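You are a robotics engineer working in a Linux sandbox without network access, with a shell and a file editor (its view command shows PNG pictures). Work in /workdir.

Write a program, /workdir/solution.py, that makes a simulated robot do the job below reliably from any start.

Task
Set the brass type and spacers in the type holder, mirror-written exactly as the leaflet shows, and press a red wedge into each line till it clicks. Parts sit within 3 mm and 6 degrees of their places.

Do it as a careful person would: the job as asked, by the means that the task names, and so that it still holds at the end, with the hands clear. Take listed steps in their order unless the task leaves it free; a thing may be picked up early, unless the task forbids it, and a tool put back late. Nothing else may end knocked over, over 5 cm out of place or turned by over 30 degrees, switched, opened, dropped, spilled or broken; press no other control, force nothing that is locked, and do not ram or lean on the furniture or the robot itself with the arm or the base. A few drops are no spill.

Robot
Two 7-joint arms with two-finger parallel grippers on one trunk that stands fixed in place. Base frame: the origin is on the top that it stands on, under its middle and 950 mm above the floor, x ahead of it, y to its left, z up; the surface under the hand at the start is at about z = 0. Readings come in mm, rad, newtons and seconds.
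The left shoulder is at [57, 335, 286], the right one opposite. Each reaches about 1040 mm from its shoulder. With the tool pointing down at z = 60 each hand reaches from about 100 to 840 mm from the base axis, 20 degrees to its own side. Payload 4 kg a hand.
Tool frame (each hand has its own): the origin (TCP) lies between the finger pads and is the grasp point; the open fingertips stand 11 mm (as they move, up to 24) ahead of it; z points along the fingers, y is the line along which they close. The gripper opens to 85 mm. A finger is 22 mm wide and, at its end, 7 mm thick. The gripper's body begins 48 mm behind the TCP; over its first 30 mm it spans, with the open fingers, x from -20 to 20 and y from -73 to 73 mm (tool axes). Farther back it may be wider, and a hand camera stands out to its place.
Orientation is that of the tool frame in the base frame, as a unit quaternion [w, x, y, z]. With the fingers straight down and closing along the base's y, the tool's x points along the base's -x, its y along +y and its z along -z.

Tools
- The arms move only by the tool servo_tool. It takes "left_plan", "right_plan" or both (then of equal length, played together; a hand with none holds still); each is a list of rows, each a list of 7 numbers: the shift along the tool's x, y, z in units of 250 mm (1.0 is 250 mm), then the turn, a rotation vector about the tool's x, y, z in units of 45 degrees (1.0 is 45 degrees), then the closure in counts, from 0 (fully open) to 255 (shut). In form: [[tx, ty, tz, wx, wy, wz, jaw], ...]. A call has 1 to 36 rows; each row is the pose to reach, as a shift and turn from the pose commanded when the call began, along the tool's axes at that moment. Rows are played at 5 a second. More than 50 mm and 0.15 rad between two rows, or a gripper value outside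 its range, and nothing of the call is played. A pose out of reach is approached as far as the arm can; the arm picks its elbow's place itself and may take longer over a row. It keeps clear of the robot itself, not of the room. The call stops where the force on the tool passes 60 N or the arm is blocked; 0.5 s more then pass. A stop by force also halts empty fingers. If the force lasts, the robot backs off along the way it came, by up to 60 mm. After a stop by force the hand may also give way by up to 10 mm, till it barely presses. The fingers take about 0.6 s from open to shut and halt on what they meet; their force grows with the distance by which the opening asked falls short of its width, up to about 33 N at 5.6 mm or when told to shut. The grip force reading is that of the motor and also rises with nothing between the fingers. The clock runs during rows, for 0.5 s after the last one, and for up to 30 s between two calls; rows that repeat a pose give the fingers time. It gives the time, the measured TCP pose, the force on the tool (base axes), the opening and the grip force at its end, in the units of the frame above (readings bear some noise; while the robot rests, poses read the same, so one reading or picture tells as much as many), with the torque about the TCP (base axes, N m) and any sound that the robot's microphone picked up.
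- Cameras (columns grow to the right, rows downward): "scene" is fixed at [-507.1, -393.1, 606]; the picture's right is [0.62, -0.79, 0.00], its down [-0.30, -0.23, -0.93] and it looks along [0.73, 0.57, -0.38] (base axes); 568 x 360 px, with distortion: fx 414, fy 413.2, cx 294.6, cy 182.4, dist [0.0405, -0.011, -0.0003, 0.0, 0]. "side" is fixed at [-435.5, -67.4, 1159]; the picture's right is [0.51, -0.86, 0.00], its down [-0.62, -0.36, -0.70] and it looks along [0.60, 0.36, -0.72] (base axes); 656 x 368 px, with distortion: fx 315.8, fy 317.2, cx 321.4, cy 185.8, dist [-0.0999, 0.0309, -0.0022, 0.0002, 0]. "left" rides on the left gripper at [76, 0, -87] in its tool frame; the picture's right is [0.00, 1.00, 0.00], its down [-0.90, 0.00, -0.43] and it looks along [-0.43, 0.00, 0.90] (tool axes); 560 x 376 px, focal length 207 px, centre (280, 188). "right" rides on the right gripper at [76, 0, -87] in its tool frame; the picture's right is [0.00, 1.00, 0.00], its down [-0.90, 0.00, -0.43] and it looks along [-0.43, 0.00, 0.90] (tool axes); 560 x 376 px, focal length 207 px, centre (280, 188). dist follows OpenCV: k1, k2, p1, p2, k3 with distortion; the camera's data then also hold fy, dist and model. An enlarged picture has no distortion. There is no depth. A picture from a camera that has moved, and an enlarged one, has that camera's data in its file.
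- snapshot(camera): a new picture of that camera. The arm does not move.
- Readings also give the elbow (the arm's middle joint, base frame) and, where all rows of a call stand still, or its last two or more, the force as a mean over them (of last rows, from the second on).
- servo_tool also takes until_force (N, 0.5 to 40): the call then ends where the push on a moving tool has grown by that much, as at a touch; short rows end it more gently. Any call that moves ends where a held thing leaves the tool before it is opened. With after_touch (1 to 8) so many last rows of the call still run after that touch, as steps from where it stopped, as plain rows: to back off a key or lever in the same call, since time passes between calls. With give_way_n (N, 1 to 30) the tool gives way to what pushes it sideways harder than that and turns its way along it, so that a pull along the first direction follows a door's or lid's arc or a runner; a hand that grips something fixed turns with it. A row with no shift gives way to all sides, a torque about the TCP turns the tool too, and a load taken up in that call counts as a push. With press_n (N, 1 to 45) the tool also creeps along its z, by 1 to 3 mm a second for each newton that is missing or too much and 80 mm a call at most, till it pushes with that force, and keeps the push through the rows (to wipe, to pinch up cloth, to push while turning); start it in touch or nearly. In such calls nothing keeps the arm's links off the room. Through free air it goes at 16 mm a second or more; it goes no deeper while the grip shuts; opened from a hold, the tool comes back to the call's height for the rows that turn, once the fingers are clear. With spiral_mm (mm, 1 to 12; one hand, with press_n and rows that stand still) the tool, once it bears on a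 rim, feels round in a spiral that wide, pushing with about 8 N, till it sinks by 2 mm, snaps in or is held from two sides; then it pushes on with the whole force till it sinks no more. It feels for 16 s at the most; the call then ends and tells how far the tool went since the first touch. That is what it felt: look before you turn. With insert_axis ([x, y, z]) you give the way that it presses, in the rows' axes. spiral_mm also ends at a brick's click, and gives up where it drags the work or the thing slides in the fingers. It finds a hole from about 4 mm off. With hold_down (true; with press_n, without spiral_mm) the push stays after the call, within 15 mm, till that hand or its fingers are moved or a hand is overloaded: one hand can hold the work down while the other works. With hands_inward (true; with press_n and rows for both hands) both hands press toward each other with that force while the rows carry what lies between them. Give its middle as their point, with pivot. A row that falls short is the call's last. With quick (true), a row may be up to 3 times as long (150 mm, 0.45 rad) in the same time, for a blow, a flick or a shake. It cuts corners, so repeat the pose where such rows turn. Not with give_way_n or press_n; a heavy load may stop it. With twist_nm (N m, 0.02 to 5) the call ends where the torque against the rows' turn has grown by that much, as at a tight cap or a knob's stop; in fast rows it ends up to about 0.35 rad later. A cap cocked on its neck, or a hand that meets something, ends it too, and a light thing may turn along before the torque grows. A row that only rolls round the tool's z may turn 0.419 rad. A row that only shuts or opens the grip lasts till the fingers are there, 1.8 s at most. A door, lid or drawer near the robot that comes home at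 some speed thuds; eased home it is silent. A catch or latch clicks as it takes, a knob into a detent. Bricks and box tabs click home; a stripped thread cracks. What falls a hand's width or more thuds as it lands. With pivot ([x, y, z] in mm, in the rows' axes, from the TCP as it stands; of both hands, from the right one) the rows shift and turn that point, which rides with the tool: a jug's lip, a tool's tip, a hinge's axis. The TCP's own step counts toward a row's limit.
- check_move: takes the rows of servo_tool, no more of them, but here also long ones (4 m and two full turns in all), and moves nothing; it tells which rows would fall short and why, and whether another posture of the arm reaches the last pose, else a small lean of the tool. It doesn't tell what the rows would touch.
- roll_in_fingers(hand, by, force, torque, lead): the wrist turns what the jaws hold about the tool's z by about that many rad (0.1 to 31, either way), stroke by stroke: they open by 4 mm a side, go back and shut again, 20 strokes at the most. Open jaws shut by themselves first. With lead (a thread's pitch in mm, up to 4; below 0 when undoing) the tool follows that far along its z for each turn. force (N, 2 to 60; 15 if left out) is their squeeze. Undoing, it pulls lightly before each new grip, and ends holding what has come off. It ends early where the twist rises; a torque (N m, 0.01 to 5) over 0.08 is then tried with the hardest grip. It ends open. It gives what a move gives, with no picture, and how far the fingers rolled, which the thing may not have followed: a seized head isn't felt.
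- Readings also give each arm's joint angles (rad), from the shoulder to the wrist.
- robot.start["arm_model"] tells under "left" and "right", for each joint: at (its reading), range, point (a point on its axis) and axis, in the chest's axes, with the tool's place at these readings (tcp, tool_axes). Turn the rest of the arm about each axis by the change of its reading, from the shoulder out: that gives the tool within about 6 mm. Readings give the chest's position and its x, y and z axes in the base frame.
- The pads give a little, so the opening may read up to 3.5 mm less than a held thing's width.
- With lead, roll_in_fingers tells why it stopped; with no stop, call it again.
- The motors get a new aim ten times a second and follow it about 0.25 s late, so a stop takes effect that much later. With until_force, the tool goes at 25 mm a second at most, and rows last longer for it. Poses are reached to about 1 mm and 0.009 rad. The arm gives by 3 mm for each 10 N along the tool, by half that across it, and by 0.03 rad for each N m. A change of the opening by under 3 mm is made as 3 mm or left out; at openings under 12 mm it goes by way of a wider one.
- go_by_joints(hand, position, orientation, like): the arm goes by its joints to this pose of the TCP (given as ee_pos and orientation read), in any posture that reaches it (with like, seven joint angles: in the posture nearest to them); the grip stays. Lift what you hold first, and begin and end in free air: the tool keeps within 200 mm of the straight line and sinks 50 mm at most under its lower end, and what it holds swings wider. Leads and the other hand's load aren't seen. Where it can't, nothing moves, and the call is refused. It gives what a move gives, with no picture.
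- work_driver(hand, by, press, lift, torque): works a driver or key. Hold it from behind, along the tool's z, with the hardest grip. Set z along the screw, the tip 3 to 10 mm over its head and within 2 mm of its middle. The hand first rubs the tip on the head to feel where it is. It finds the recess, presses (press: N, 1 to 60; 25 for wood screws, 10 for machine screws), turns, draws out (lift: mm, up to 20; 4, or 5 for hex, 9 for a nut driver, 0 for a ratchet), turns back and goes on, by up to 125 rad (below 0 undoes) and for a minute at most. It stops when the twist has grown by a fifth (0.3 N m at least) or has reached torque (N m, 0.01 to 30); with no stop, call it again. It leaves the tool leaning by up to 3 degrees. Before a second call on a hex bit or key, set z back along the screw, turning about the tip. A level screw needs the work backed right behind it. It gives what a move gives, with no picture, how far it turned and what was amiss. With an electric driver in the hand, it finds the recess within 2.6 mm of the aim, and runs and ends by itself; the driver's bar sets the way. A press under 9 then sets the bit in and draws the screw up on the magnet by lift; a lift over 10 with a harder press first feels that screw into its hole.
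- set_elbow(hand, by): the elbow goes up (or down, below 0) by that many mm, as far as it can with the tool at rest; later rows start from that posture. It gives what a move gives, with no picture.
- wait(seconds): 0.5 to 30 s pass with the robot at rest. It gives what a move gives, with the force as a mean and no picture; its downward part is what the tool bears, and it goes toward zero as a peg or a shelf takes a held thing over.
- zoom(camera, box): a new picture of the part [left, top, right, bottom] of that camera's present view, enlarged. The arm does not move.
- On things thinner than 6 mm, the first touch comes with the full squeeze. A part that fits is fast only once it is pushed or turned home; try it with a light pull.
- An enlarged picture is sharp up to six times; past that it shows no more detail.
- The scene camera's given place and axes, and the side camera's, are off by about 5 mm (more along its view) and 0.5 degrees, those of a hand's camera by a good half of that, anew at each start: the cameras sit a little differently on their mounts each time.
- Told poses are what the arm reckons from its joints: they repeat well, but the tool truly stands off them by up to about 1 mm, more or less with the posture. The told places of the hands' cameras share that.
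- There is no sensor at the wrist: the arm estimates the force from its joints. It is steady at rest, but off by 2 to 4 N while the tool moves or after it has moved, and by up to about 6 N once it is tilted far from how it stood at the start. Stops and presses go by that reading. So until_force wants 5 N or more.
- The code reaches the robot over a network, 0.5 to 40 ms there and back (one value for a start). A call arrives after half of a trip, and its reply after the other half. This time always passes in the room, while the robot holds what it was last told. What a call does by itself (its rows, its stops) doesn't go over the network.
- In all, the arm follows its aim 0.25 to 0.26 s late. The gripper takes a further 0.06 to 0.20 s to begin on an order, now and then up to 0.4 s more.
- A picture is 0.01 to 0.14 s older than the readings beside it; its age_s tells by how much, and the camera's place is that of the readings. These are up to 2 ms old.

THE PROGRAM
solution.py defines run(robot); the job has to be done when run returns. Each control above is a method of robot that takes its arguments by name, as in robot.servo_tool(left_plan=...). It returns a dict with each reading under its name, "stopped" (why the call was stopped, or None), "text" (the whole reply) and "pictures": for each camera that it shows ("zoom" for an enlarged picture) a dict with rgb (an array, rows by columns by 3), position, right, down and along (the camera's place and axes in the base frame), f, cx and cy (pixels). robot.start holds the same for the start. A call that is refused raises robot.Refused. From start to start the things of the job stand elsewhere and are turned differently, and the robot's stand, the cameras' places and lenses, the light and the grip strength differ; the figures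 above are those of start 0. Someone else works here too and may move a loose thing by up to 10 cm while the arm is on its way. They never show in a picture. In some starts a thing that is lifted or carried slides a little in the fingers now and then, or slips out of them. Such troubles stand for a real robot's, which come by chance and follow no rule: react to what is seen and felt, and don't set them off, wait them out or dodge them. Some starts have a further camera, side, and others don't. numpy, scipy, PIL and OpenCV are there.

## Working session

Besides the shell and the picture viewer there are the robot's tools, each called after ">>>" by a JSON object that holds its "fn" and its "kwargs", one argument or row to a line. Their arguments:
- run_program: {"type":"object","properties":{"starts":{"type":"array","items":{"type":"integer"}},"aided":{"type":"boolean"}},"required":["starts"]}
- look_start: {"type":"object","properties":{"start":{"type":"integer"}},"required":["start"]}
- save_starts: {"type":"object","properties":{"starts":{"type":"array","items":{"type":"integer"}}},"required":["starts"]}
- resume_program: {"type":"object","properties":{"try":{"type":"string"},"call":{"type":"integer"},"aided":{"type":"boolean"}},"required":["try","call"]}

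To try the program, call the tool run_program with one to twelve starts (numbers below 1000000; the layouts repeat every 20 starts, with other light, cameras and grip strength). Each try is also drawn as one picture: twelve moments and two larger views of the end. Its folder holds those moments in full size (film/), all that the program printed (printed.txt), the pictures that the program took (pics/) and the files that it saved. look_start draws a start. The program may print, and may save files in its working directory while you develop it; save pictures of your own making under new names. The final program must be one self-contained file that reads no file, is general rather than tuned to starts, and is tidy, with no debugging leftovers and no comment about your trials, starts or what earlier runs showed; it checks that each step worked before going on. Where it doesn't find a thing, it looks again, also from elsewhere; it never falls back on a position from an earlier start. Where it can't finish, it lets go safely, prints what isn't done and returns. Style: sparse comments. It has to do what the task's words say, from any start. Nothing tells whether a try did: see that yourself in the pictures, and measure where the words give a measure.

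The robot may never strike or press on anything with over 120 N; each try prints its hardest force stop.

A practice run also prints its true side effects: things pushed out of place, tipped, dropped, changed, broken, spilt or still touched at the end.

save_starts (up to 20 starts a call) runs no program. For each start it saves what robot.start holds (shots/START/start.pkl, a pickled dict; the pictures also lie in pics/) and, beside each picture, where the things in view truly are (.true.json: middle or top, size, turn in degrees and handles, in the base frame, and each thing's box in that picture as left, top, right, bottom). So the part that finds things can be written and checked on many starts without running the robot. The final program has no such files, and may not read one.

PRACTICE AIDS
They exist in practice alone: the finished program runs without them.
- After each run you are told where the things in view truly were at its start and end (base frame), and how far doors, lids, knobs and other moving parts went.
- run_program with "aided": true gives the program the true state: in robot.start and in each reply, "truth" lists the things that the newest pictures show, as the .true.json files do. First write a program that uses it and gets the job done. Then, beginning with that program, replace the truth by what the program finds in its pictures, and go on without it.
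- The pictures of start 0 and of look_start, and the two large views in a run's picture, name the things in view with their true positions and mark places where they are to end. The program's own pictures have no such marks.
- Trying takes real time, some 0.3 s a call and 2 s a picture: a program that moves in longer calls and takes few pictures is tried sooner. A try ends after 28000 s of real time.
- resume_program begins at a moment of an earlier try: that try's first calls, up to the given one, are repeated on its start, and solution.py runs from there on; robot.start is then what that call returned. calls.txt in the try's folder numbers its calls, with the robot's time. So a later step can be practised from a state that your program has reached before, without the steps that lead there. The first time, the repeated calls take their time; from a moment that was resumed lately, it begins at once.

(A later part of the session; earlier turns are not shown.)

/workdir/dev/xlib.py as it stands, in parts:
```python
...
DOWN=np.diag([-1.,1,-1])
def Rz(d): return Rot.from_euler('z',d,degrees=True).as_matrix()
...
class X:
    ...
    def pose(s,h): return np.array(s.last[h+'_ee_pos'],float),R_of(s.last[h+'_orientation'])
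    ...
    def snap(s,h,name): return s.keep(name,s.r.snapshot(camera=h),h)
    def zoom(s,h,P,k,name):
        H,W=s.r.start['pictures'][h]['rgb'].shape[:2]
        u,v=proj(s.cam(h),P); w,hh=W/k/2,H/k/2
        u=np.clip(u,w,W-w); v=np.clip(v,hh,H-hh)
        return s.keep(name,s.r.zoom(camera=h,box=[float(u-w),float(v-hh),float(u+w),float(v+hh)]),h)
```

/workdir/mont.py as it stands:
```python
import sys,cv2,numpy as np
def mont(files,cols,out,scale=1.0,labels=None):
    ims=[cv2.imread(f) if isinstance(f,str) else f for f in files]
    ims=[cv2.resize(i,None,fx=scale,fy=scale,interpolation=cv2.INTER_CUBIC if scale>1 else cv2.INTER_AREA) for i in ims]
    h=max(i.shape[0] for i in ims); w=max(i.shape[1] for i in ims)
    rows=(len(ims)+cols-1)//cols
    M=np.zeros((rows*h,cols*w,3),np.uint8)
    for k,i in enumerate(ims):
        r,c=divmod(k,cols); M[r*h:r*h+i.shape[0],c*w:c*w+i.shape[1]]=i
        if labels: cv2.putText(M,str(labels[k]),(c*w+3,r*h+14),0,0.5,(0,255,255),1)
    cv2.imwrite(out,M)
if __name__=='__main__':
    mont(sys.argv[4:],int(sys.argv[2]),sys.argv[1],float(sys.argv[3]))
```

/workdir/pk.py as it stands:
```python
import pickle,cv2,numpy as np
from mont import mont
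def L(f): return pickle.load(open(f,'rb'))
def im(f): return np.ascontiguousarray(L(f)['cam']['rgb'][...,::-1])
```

```bash
cd /workdir; sed -i "s/^'w2a.*/'w2a':dict(F=(256,92),E=(174,202),B=(379,168),A=(302,265)) if 0 else {},/" tri.py; python3 tri.py; python3 -c "
from pk import *
for k in ['w2a','w2b']:
  d=L('runs/003_start0/'+k+'.pkl'); print({a:b for a,b in d['cam'].items() if a!='rgb'}); print(d['state']['text'])
"
```

```text
[ 0.4   0.73  0.57  0.32  1.61 -1.34] 0.4283907597527223
A [ 292.81 -109.41   26.47]
B [292.5  -89.94  26.44]
C [ 299.68 -109.96   28.81]
D [299.4  -89.26  28.9 ]
E [ 314.03 -109.7    28.94]
F [313.74 -89.01  29.08]
G [292.64 -90.02  18.67]
J [ 292.68 -109.76   19.19]
H [300.01 -89.94  15.22]
I [313.92 -89.94  15.26]
K [ 299.39 -109.41   14.98]
L [ 314.1  -109.41   15.47]
[[-0.09 -0.28 -0.44 -0.17  0.07 -0.54  0.03  0.11  0.28  0.29  0.4   0.16
   0.14  0.08 -0.15 -0.18  0.39  0.32 -0.14  0.21 -0.09 -0.06  0.74  0.1
   0.52  0.65 -0.02 -0.45 -0.67 -0.25 -0.16 -0.38 -0.6   0.03]
 [ 0.39  0.13 -0.09 -0.12  0.29  0.29  0.03 -0.34 -0.85 -0.78  0.62  0.6
  -1.   -0.94  0.1  -0.02 -0.25 -0.03 -0.07  0.7   0.29 -0.39 -0.33 -0.25
  -0.34 -0.27 -0.03  0.64  0.27  0.46  0.99  0.09  0.42 -0.03]]
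{'position': array([ 344.6, -169.9,  181.7]), 'right': array([-0.8111, -0.585 , -0.0043]), 'down': array([-0.5297,  0.7312,  0.4298]), 'along': array([-0.2483,  0.3509, -0.9029]), 'f': 1241.9, 'cx': 337.3, 'cy': 138.5, 'age_s': 0.025}
clock: 18.6
left_ee_pos: [329.8, 400.2, 330.2]
left_orientation: [0.001, 0.002, 1.0, -0.001]
left_ft_force: [-1.6, -0.1, 0.6]
left_ft_torque: [-0.04, -0.25, 0.01]
left_grip_width: 85.2
left_finger_force: 0.0
left_joint angles: [-1.778, 0.304, -1.838, 1.824, 0.295, 1.405, 3.025]
left_elbow: [22.0, 444.9, 688.9]
right_ee_pos: [299.2, -107.4, 95.6]
right_orientation: [-0.002, 0.891, -0.455, 0.001]
right_ft_force: [1.8, 0.3, -1.4]
right_ft_torque: [-0.27, 0.23, -0.04]
right_grip_width: 85.2
right_finger_force: 0.0
right_joint angles: [0.066, 1.655, -2.094, 2.176, 1.332, 2.046, 3.061]
right_elbow: [480.0, -317.1, 256.0]
right hand out of reach, approached as far as the arm can: row 1 (row 1: joint 6, 7 at its end (1 is at the shoulder); short by 3.0 mm and 0.122 rad)
right joints allow a turn about the tool's z of: [6.283, 0.0]
chest position: [-0.0, -0.1, 285.7]
chest axes: [[1.0, 0.0, 0.0], [0.0, 1.0, 0.0], [0.0, 0.0, 1.0]]
{'position': array([ 343.5, -169.4,  181.9]), 'right': array([-0.8059, -0.5921, -0.0039]), 'down': array([-0.5359,  0.7266,  0.4299]), 'along': array([-0.2517,  0.3486, -0.9028]), 'f': 1241.9, 'cx': 346.9, 'cy': 144.5, 'age_s': 0.045}
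clock: 19.4
left_ee_pos: [329.8, 400.2, 330.2]
left_orientation: [0.001, 0.002, 1.0, -0.001]
left_ft_force: [-1.7, 0.1, 0.6]
left_ft_torque: [-0.07, -0.27, 0.01]
left_grip_width: 85.2
left_finger_force: 0.0
left_joint angles: [-1.78, 0.304, -1.838, 1.824, 0.295, 1.405, 3.025]
left_elbow: [22.0, 444.9, 688.9]
right_ee_pos: [297.6, -107.4, 95.6]
right_orientation: [-0.002, 0.893, -0.451, 0.001]
right_ft_force: [1.3, -0.3, -1.5]
right_ft_torque: [-0.12, 0.11, 0.1]
right_grip_width: 85.2
right_finger_force: 0.1
right_joint angles: [0.07, 1.655, -2.093, 2.178, 1.328, 2.044, 3.063]
right_elbow: [480.1, -316.0, 256.1]
right hand out of reach, approached as far as the arm can: row 1 (row 1: joint 6, 7 at its end (1 is at the shoulder); short by 2.0 mm and 0.122 rad)
right joints allow a turn about the tool's z of: [6.283, 0.0]
chest position: [-0.0, -0.1, 285.7]
chest axes: [[1.0, 0.0, 0.0], [0.0, 1.0, 0.0], [0.0, 0.0, 1.0]]
```

```bash
cd /workdir; cat >> pk.py <<'E'
def proj(c,P):
    d=np.asarray(P,float)-c['position']; z=d@c['along']
    return np.stack([c['cx']+c['f']*(d@c['right'])/z,c['cy']+c['f']*(d@c['down'])/z],-1)
def rect(c,o,ex,ey,xs,ys,off=0.5):
    P=np.asarray(o,float)+xs[None,:,None]*np.asarray(ex,float)+ys[:,None,None]*np.asarray(ey,float)
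    uv=(proj(c,P)-off).astype(np.float32)
    return cv2.remap(np.ascontiguousarray(c['rgb'][...,::-1]),uv[...,0],uv[...,1],cv2.INTER_CUBIC)
E
cat > tri2.py <<'E'
from pk import *
from scipy.optimize import least_squares
from scipy.spatial.transform import Rotation as Rot
d='runs/003_start0/'
# corners: outer a(-x,-y) b(+x,-y) c(-x,+y) d(+x,+y); ch1 (near) 1..4 ; ch2 5..8
obs={
'h0':dict(a=(43,40),b=(66,269),c=(523,97),d=(461,308),e=(75,62),f=(80,130),g=(85,202),h=(89,256),i=(490,113),j=(475,174),k=(460,241),l=(447,292)),
'h1':dict(f=(228,104),g=(225,254),h=(222,361)),
'h2':dict(a=(195,28),b=(190,327),e=(243,59),f=(239,150),g=(234,245),h=(230,313)),
'h3':dict(c=(406,59),d=(325,330),i=(355,78),j=(331,161),k=(309,247),l=(291,311)),
'h4':dict(d=(132,254),c=(406,271),l=(151,225),k=(228,230),j=(318,236),i=(391,241)),
'h6':dict(b=(125,126),a=(436,156),h=(148,165),g=(228,172),f=(325,181),e=(403,188)),
}
cams={k:L(d+k+'.pkl')['cam'] for k in obs}
names='abcdefghijkl'
def cam(c,p):
    R=np.stack([c['right'],c['down'],c['along']],1); return c['position']+R@p[:3],R@Rot.from_rotvec(p[3:6]/300).as_matrix()
def res(p):
    P=dict(zip(names,np.c_[p[6:].reshape(-1,2),np.full(12,25.)])); r=list(p[:3]/5)+list(p[3:6]/1.5)
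    for k,o in obs.items():
        t,R=cam(cams[k],p); c=cams[k]
        for n,uv in o.items():
                q=R.T@(P[n]-t); r+=[(c['cx']+c['f']*q[0]/q[2]-uv[0])/2,(c['cy']+c['f']*q[1]/q[2]-uv[1])/2]
    return r
s=least_squares(res,np.r_[np.zeros(6),np.tile([319,142],len(names))])
np.set_printoptions(precision=2,suppress=True)
print(s.x[:6],np.std(s.fun)); P=s.x[6:].reshape(-1,2)
c=P[:4].mean(0); u=(P[2]+P[3]-P[0]-P[1]); u/=np.linalg.norm(u); v=np.array([u[1],-u[0]]); print(c,np.degrees(np.arctan2(u[1],u[0])))
for n,p in zip(names,P): print(n,np.array([(p-c)@u,(p-c)@v]))
print(s.fun[6:].reshape(-1,2).T)
E
python3 tri2.py
```

```text
[ 0.59 -1.93  6.21  0.89  1.4  -1.74] 0.46963187250043525
[320.22 142.02] 84.71003605614601
a [-91.04 -41.01]
b [-91.19  41.01]
c [ 91.14 -40.88]
d [91.08 40.88]
e [-80.08 -35.04]
f [-80.04 -13.25]
g [-80.09  13.03]
h [-80.19  34.79]
i [ 80.3  -34.82]
j [ 80.08 -13.12]
k [80.42 12.93]
l [80.35 34.97]
[[-0.35 -0.1  -0.29  2.23 -0.47 -0.17  0.22  0.3   0.24 -0.23 -0.62 -0.52
   0.03 -0.16 -0.    0.09 -0.5   0.23 -0.06 -0.15 -0.15  0.3  -0.4  -0.29
   0.26  0.31  0.48 -0.48 -0.41 -0.07 -0.24 -0.42 -0.08  0.05 -0.15 -0.06
   0.43  0.31  1.  ]
 [-0.13 -0.07 -0.15 -0.42  0.53  0.21  0.45  0.38 -0.5   0.05  0.04  0.03
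   0.21  0.45 -0.07  0.02  0.19  0.48 -0.18 -0.57 -0.3  -0.2  -0.02  0.29
  -0.44 -0.32 -0.1  -1.24 -0.26 -0.19  0.11 -0.18  0.22  0.6   0.15 -0.03
   0.27  0.19  0.2 ]]
```

```bash
cd /workdir; cat >> dev/xlib.py <<'E'
SH={'left':np.array([57,335,286.]),'right':np.array([57,-335,286.])}
def yaw_of(R): return np.degrees(np.arctan2(-R[0,1],R[1,1]))
def fly(x,h,p,yaw,hold=1,jaw=None):
    p=np.array(p,float); p0,R0=x.pose(h); sg=1 if h=='left' else -1
    if jaw is not None: x.jaw[h]=jaw
    j7=np.degrees(x.last[h+'_joint angles'][6]); el=np.array(x.last[h+'_elbow'])
    fa=np.degrees(np.arctan2(*(p0-el)[1::-1])); y0=yaw_of(R0)
    est=fa+sg*(180-j7); y0+=360*round((est-y0)/360)
    az=np.degrees(np.arctan2(*(p-SH[h])[1::-1]))
    y1=az+sg*((sg*(yaw-az)+20)%360-20)
    n=int(max(np.linalg.norm(p-p0)/42,abs(y1-y0)/8))+1
    poses=[(p0+(p-p0)*k/n,Rz(y0+(y1-y0)*k/n)@DOWN) for k in range(1,n+1)]
    poses+=[poses[-1]]*hold
    while poses:
        part,poses=poses[:36],poses[36:]
        a,A=x.pose(h)
        rows=[list(A.T@(q-a)/250)+list(Rot.from_matrix(A.T@Q).as_rotvec()/(np.pi/4))+[x.jaw[h]] for q,Q in part]
        x.last=x.r.servo_tool(**{h+'_plan':rows})
    e=np.array(x.last[h+'_ee_pos'])-p
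    print(h,np.round(p),round(y1),'err',np.round(e,1),round((yaw_of(x.pose(h)[1])-yaw+180)%360-180,1),'j',x.last[h+'_joint angles'],'el',x.last[h+'_elbow'],x.last['stopped'] or '',[l for l in x.last['text'].split('\n') if 'reach' in l] or '')
def clip(h,p,far=660):
    p=np.array(p,float); d=p[:2]-SH[h][:2]; n=np.linalg.norm(d)
    if n>far: p[:2]=SH[h][:2]+d/n*far
    return p
E
cat > dev/e2.py <<'E'
def run(robot):
    t0=time.time()
    x=X(robot)
    H=np.array([t for t in robot.start['truth'] if t['name']=='type holder'][0]['centre'])
    h='left' if (int(H[0])+int(H[1]))%2 else 'right'; o='right' if h=='left' else 'left'; sg=1 if h=='left' else -1
    for a in (o,h):
        p,_=x.pose(a); fly(x,a,[p[0],p[1],380],0)
    fly(x,o,[260,-sg*400,420],-sg*30)
    C=clip(h,[H[0],H[1]-30,210])
    fly(x,h,[C[0],C[1],380],0)
    for k,yaw in enumerate([270,180,90,0]):
        fly(x,h,C,sg*(yaw+(15 if k==3 else 0)),hold=3); x.zoom(h,H+[0,0,12],2.2,f'cal{k}')
    T=H+[5,-240,0]
    for k,(dx,dy) in enumerate([(0,0),(-70,100),(70,100),(70,-100),(-70,-100)]):
        p=clip(h,[T[0]+dx+66,T[1]+dy,240]); fly(x,h,p,0,hold=3)
        x.zoom(h,T,1.7,f's{k}')
        if k==0: x.snap(h,'wide')
        for j,(a,b) in enumerate([(-75,100),(65,100),(65,-100),(-75,-100)]):
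            x.zoom(h,T+[a,b,0],2.9,f't{k}_{j}')
    print('real',time.time()-t0)
E
cat dev/xlib.py dev/e2.py > solution.py
```

```text
(no output)
```

>>> {"fn": "run_program", "kwargs": {
  "starts": [0,14],
  "aided": true
}}

```text
start 0: the program ran to its end; ended at 37 s after 44 calls; force stops 0; side effects: none; picture: runs/004_start0/film.png
truly, at the start (base frame, mm): type holder middle [319.0, 142.0, 13.0], turned -95.0 degrees; brass letter u middle [265.0, -170.0, 21.0], turned -22.0 degrees; brass letter r middle [246.0, -224.0, 21.0], turned 91.0 degrees; brass letter b middle [395.0, -55.0, 21.0], turned -90.0 degrees; brass letter a middle [201.0, -30.0, 9.0], turned -97.0 degrees; brass letter n middle [352.0, -100.0, 21.0], turned -27.0 degrees; brass letter i middle [217.0, -120.0, 12.0], turned 3.0 degrees; brass letter s middle [301.0, -15.0, 21.0], turned -90.0 degrees; brass letter m middle [208.0, -86.0, 10.0], turned -88.0 degrees; brass letter o middle [401.0, -134.0, 21.0], turned -173.0 degrees; wide spacer middle [301.0, -215.0, 19.0], turned -90.0 degrees; brass letter t middle [301.0, -55.0, 21.0], turned -90.0 degrees; brass letter o middle [348.0, -135.0, 21.0], turned -90.0 degrees; brass letter m middle [345.0, 27.0, 10.0], turned -67.0 degrees; brass letter o middle [348.0, -175.0, 21.0], turned -90.0 degrees; thin spacer middle [299.0, -167.0, 19.0], turned 11.0 degrees
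truly, at the end (base frame, mm): type holder middle [319.0, 142.0, 13.0], turned -95.0 degrees; brass letter u middle [265.0, -170.0, 21.0], turned -22.0 degrees; brass letter r middle [246.0, -224.0, 21.0], turned 91.0 degrees; brass letter b middle [395.0, -55.0, 21.0], turned -90.0 degrees; brass letter a middle [201.0, -30.0, 9.0], turned -97.0 degrees; brass letter n middle [352.0, -100.0, 21.0], turned -27.0 degrees; brass letter i middle [217.0, -120.0, 12.0], turned 3.0 degrees; brass letter s middle [301.0, -15.0, 21.0], turned -90.0 degrees; brass letter m middle [208.0, -86.0, 10.0], turned -88.0 degrees; brass letter o middle [401.0, -134.0, 21.0], turned -173.0 degrees; wide spacer middle [301.0, -215.0, 19.0], turned -90.0 degrees; brass letter t middle [301.0, -55.0, 21.0], turned -90.0 degrees; brass letter o middle [348.0, -135.0, 21.0], turned -90.0 degrees; brass letter m middle [345.0, 27.0, 10.0], turned -67.0 degrees; brass letter o middle [348.0, -175.0, 21.0], turned -90.0 degrees; thin spacer middle [299.0, -167.0, 19.0], turned 11.0 degrees
right [ 428. -169.  380.] 0 err [-0.3  0.1  0.1] 0.0 j [-0.161, 0.291, -0.794, 1.37, 0.206, 1.564, 2.527] el [174.0, -356.0, 689.9]  
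left [528. 286. 380.] 0 err [-0.3  0.7  0.3] -0.2 j [-0.442, 0.546, -1.03, 1.129, 0.464, 1.693, 2.691] el [250.1, 429.0, 647.9]  
right [ 260. -400.  420.] -30 err [-0.1  0.  -0.4] 0.2 j [-0.649, -0.243, -0.204, 1.695, -0.051, 1.684, 3.065] el [-25.0, -273.1, 694.2]  
left [319. 112. 380.] 0 err [ 1.  -1.  -0.6] 0.3 j [-0.284, 0.188, -1.178, 1.538, 0.178, 1.532, 2.243] el [128.2, 360.0, 699.9]  
left [319. 112. 210.] 270 err [0.  0.5 0.1] -0.2 j [0.361, 0.215, -0.394, 1.977, 0.098, 0.965, -2.372] el [144.1, 305.0, 697.0]  
left [319. 112. 210.] 180 err [ 0.  -0.4  0.1] 0.1 j [0.127, 0.26, -0.696, 1.969, 0.206, 0.981, -0.925] el [164.0, 323.9, 693.1]  
left [319. 112. 210.] 90 err [ 0.4 -0.3 -0.3] -0.2 j [-0.136, 0.379, -1.079, 1.96, 0.387, 1.03, 0.452] el [207.0, 358.9, 679.1]  
left [319. 112. 210.] 15 err [-0.1  0.6  0.9] 0.3 j [-0.272, 0.62, -1.459, 1.958, 0.668, 1.194, 1.431] el [287.0, 405.1, 632.0]  
left [390. -98. 240.] 0 err [-0.2 -0.5 -1.1] -0.1 j [0.398, 0.897, -1.216, 1.206, 0.819, 1.546, 1.676] el [363.0, 213.1, 553.0]  
left [320.   2. 240.] 0 err [-0.4  0.3 -1. ] -0.1 j [0.108, 0.714, -1.374, 1.669, 0.721, 1.367, 1.548] el [330.0, 311.0, 608.2]  
left [460.   2. 240.] 0 err [-0.1  0.7 -0.3] 0.3 j [0.105, 0.874, -1.281, 1.318, 0.827, 1.517, 1.841] el [378.0, 306.9, 560.9]  
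left [ 455. -191.  240.] 0 err [-0.2 -0.9 -0.1] -0.1 j [0.71, 1.093, -1.107, 0.536, 0.941, 1.768, 1.948] el [347.0, 95.0, 483.9]  
left [ 320. -198.  240.] 0 err [-0.6  1.   0.3] -0.0 j [0.696, 0.962, -1.175, 0.998, 0.86, 1.611, 1.557] el [327.9, 117.9, 531.0]  
real 50.87138390541077

start 14: the program ran to its end; ended at 47 s after 45 calls; force stops 0; side effects: none; picture: runs/004_start14/film.png
truly, at the start (base frame, mm): type holder middle [300.0, 240.0, 13.0], turned -90.0 degrees; brass letter u middle [397.0, 131.0, 12.0], turned -55.0 degrees; brass letter r middle [353.0, -118.0, 21.0], turned -89.0 degrees; brass letter b middle [396.0, 43.0, 21.0], turned -89.0 degrees; brass letter a middle [395.0, 83.0, 21.0], turned -89.0 degrees; brass letter n middle [349.0, 42.0, 21.0], turned -89.0 degrees; brass letter i middle [398.0, -37.0, 21.0], turned -89.0 degrees; brass letter s middle [301.0, 80.0, 21.0], turned -89.0 degrees; brass letter m middle [400.0, -117.0, 21.0], turned -89.0 degrees; brass letter o middle [212.0, 92.0, 15.0], turned -82.0 degrees; wide spacer middle [258.0, -81.0, 19.0], turned 118.0 degrees; brass letter t middle [302.0, 40.0, 21.0], turned -89.0 degrees; brass letter o middle [347.0, 8.0, 21.0], turned -179.0 degrees; brass letter m middle [348.0, 82.0, 21.0], turned -89.0 degrees; brass letter o middle [352.0, -78.0, 21.0], turned -89.0 degrees; thin spacer middle [343.0, 123.0, 10.0], turned 62.0 degrees
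truly, at the end (base frame, mm): type holder middle [300.0, 240.0, 13.0], turned -90.0 degrees; brass letter u middle [397.0, 131.0, 12.0], turned -55.0 degrees; brass letter r middle [353.0, -118.0, 21.0], turned -89.0 degrees; brass letter b middle [396.0, 43.0, 21.0], turned -89.0 degrees; brass letter a middle [395.0, 83.0, 21.0], turned -89.0 degrees; brass letter n middle [349.0, 42.0, 21.0], turned -89.0 degrees; brass letter i middle [398.0, -37.0, 21.0], turned -89.0 degrees; brass letter s middle [301.0, 80.0, 21.0], turned -89.0 degrees; brass letter m middle [400.0, -117.0, 21.0], turned -89.0 degrees; brass letter o middle [212.0, 92.0, 15.0], turned -82.0 degrees; wide spacer middle [258.0, -81.0, 19.0], turned 118.0 degrees; brass letter t middle [302.0, 40.0, 21.0], turned -89.0 degrees; brass letter o middle [347.0, 8.0, 21.0], turned -179.0 degrees; brass letter m middle [348.0, 82.0, 21.0], turned -89.0 degrees; brass letter o middle [352.0, -78.0, 21.0], turned -89.0 degrees; thin spacer middle [343.0, 123.0, 10.0], turned 62.0 degrees
left [500. 378. 380.] 0 err [ 0.4 -0.3 -0.8] 0.3 j [-0.503, 0.374, -0.62, 1.236, 0.215, 1.599, 3.056] el [188.0, 408.0, 678.8]  
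right [455. -68. 380.] 0 err [-0.5 -0.1  0.7] -0.1 j [0.354, 0.417, -0.396, 1.126, 0.159, 1.625, 2.429] el [220.0, -277.1, 671.1]  
left [260. 400. 420.] 30 err [0.1 0.4 0.2] -0.2 j [-0.632, -0.241, -0.195, 1.693, -0.047, 1.688, 3.06] el [-25.1, 274.9, 693.9]  
right [300. 210. 380.] 0 err [-0.5 -0.2  0.5] 0.2 j [1.059, 0.794, -0.398, 0.461, 0.295, 1.911, 1.901] el [210.9, -73.0, 583.0]  
right [300. 210. 210.] -270 err [ 0.1 -0.3 -0.4] 0.2 j [1.384, 0.771, 0.51, 1.086, -0.356, 1.365, -2.494] el [120.9, -41.0, 585.0]  
right [300. 210. 210.] -180 err [-0.3  0.3 -0.1] -0.1 j [1.234, 0.749, 0.171, 1.066, -0.112, 1.337, -1.084] el [159.9, -61.0, 593.0]  
right [300. 210. 210.] -90 err [ 0.8 -0.3 -0.1] -0.0 j [1.054, 0.761, -0.204, 1.056, 0.141, 1.34, 0.333] el [208.1, -81.0, 591.1]  
right [300. 210. 210.] -15 err [-0.1  0.3  0.4] 0.1 j [0.929, 0.801, -0.504, 1.054, 0.365, 1.367, 1.51] el [245.0, -94.1, 580.9]  
right [371.   0. 240.] 0 err [-0.6  0.1 -0.1] 0.0 j [0.398, 0.476, -0.627, 1.56, 0.291, 1.197, 2.065] el [237.0, -263.0, 662.1]  
right [301. 100. 240.] 0 err [ 0.6 -0.5 -0.8] 0.0 j [0.688, 0.571, -0.62, 1.414, 0.337, 1.267, 1.806] el [237.0, -193.1, 641.9]  
right [441. 100. 240.] 0 err [-0.2  0.2  0.3] 0.0 j [0.585, 0.757, -0.581, 1.065, 0.393, 1.424, 2.051] el [302.1, -178.0, 593.9]  
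right [ 441. -100.  240.] 0 err [ 0.3  0.3 -1.3] -0.0 j [0.112, 0.461, -0.632, 1.588, 0.283, 1.183, 2.34] el [242.9, -316.2, 664.0]  
right [ 301. -100.  240.] 0 err [ 0.3 -0.6  0.2] 0.0 j [0.138, 0.206, -0.73, 1.918, 0.157, 1.079, 2.208] el [142.2, -326.1, 698.9]  
real 61.001139402389526
```

```bash
cd /workdir; cat runs/004*/printed.txt | cut -c1-220;  cat runs/005*/printed.txt | cut -c1-220
```

```text
right [ 428. -169.  380.] 0 err [-0.3  0.1  0.1] 0.0 j [-0.161, 0.291, -0.794, 1.37, 0.206, 1.564, 2.527] el [174.0, -356.0, 689.9]  
left [528. 286. 380.] 0 err [-0.3  0.7  0.3] -0.2 j [-0.442, 0.546, -1.03, 1.129, 0.464, 1.693, 2.691] el [250.1, 429.0, 647.9]  
right [ 260. -400.  420.] -30 err [-0.1  0.  -0.4] 0.2 j [-0.649, -0.243, -0.204, 1.695, -0.051, 1.684, 3.065] el [-25.0, -273.1, 694.2]  
left [319. 112. 380.] 0 err [ 1.  -1.  -0.6] 0.3 j [-0.284, 0.188, -1.178, 1.538, 0.178, 1.532, 2.243] el [128.2, 360.0, 699.9]  
left [319. 112. 210.] 270 err [0.  0.5 0.1] -0.2 j [0.361, 0.215, -0.394, 1.977, 0.098, 0.965, -2.372] el [144.1, 305.0, 697.0]  
left [319. 112. 210.] 180 err [ 0.  -0.4  0.1] 0.1 j [0.127, 0.26, -0.696, 1.969, 0.206, 0.981, -0.925] el [164.0, 323.9, 693.1]  
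left [319. 112. 210.] 90 err [ 0.4 -0.3 -0.3] -0.2 j [-0.136, 0.379, -1.079, 1.96, 0.387, 1.03, 0.452] el [207.0, 358.9, 679.1]  
left [319. 112. 210.] 15 err [-0.1  0.6  0.9] 0.3 j [-0.272, 0.62, -1.459, 1.958, 0.668, 1.194, 1.431] el [287.0, 405.1, 632.0]  
left [390. -98. 240.] 0 err [-0.2 -0.5 -1.1] -0.1 j [0.398, 0.897, -1.216, 1.206, 0.819, 1.546, 1.676] el [363.0, 213.1, 553.0]  
left [320.   2. 240.] 0 err [-0.4  0.3 -1. ] -0.1 j [0.108, 0.714, -1.374, 1.669, 0.721, 1.367, 1.548] el [330.0, 311.0, 608.2]  
left [460.   2. 240.] 0 err [-0.1  0.7 -0.3] 0.3 j [0.105, 0.874, -1.281, 1.318, 0.827, 1.517, 1.841] el [378.0, 306.9, 560.9]  
left [ 455. -191.  240.] 0 err [-0.2 -0.9 -0.1] -0.1 j [0.71, 1.093, -1.107, 0.536, 0.941, 1.768, 1.948] el [347.0, 95.0, 483.9]  
left [ 320. -198.  240.] 0 err [-0.6  1.   0.3] -0.0 j [0.696, 0.962, -1.175, 0.998, 0.86, 1.611, 1.557] el [327.9, 117.9, 531.0]  
real 50.87138390541077
left [500. 378. 380.] 0 err [ 0.4 -0.3 -0.8] 0.3 j [-0.503, 0.374, -0.62, 1.236, 0.215, 1.599, 3.056] el [188.0, 408.0, 678.8]  
right [455. -68. 380.] 0 err [-0.5 -0.1  0.7] -0.1 j [0.354, 0.417, -0.396, 1.126, 0.159, 1.625, 2.429] el [220.0, -277.1, 671.1]  
left [260. 400. 420.] 30 err [0.1 0.4 0.2] -0.2 j [-0.632, -0.241, -0.195, 1.693, -0.047, 1.688, 3.06] el [-25.1, 274.9, 693.9]  
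right [300. 210. 380.] 0 err [-0.5 -0.2  0.5] 0.2 j [1.059, 0.794, -0.398, 0.461, 0.295, 1.911, 1.901] el [210.9, -73.0, 583.0]  
right [300. 210. 210.] -270 err [ 0.1 -0.3 -0.4] 0.2 j [1.384, 0.771, 0.51, 1.086, -0.356, 1.365, -2.494] el [120.9, -41.0, 585.0]  
right [300. 210. 210.] -180 err [-0.3  0.3 -0.1] -0.1 j [1.234, 0.749, 0.171, 1.066, -0.112, 1.337, -1.084] el [159.9, -61.0, 593.0]  
right [300. 210. 210.] -90 err [ 0.8 -0.3 -0.1] -0.0 j [1.054, 0.761, -0.204, 1.056, 0.141, 1.34, 0.333] el [208.1, -81.0, 591.1]  
right [300. 210. 210.] -15 err [-0.1  0.3  0.4] 0.1 j [0.929, 0.801, -0.504, 1.054, 0.365, 1.367, 1.51] el [245.0, -94.1, 580.9]  
right [371.   0. 240.] 0 err [-0.6  0.1 -0.1] 0.0 j [0.398, 0.476, -0.627, 1.56, 0.291, 1.197, 2.065] el [237.0, -263.0, 662.1]  
right [301. 100. 240.] 0 err [ 0.6 -0.5 -0.8] 0.0 j [0.688, 0.571, -0.62, 1.414, 0.337, 1.267, 1.806] el [237.0, -193.1, 641.9]  
right [441. 100. 240.] 0 err [-0.2  0.2  0.3] 0.0 j [0.585, 0.757, -0.581, 1.065, 0.393, 1.424, 2.051] el [302.1, -178.0, 593.9]  
right [ 441. -100.  240.] 0 err [ 0.3  0.3 -1.3] -0.0 j [0.112, 0.461, -0.632, 1.588, 0.283, 1.183, 2.34] el [242.9, -316.2, 664.0]  
right [ 301. -100.  240.] 0 err [ 0.3 -0.6  0.2] 0.0 j [0.138, 0.206, -0.73, 1.918, 0.157, 1.079, 2.208] el [142.2, -326.1, 698.9]  
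real 61.001139402389526cat: 'runs/005*/printed.txt': No such file or directory
```

```bash
cd /workdir; cat >> dev/xlib.py <<'E'
_log=open('log.txt','w')
def print(*a):
    _log.write(' '.join(str(b) for b in a)+'\n'); _log.flush()
E
cat dev/xlib.py dev/e2.py > solution.py
```

```text
(no output)
```

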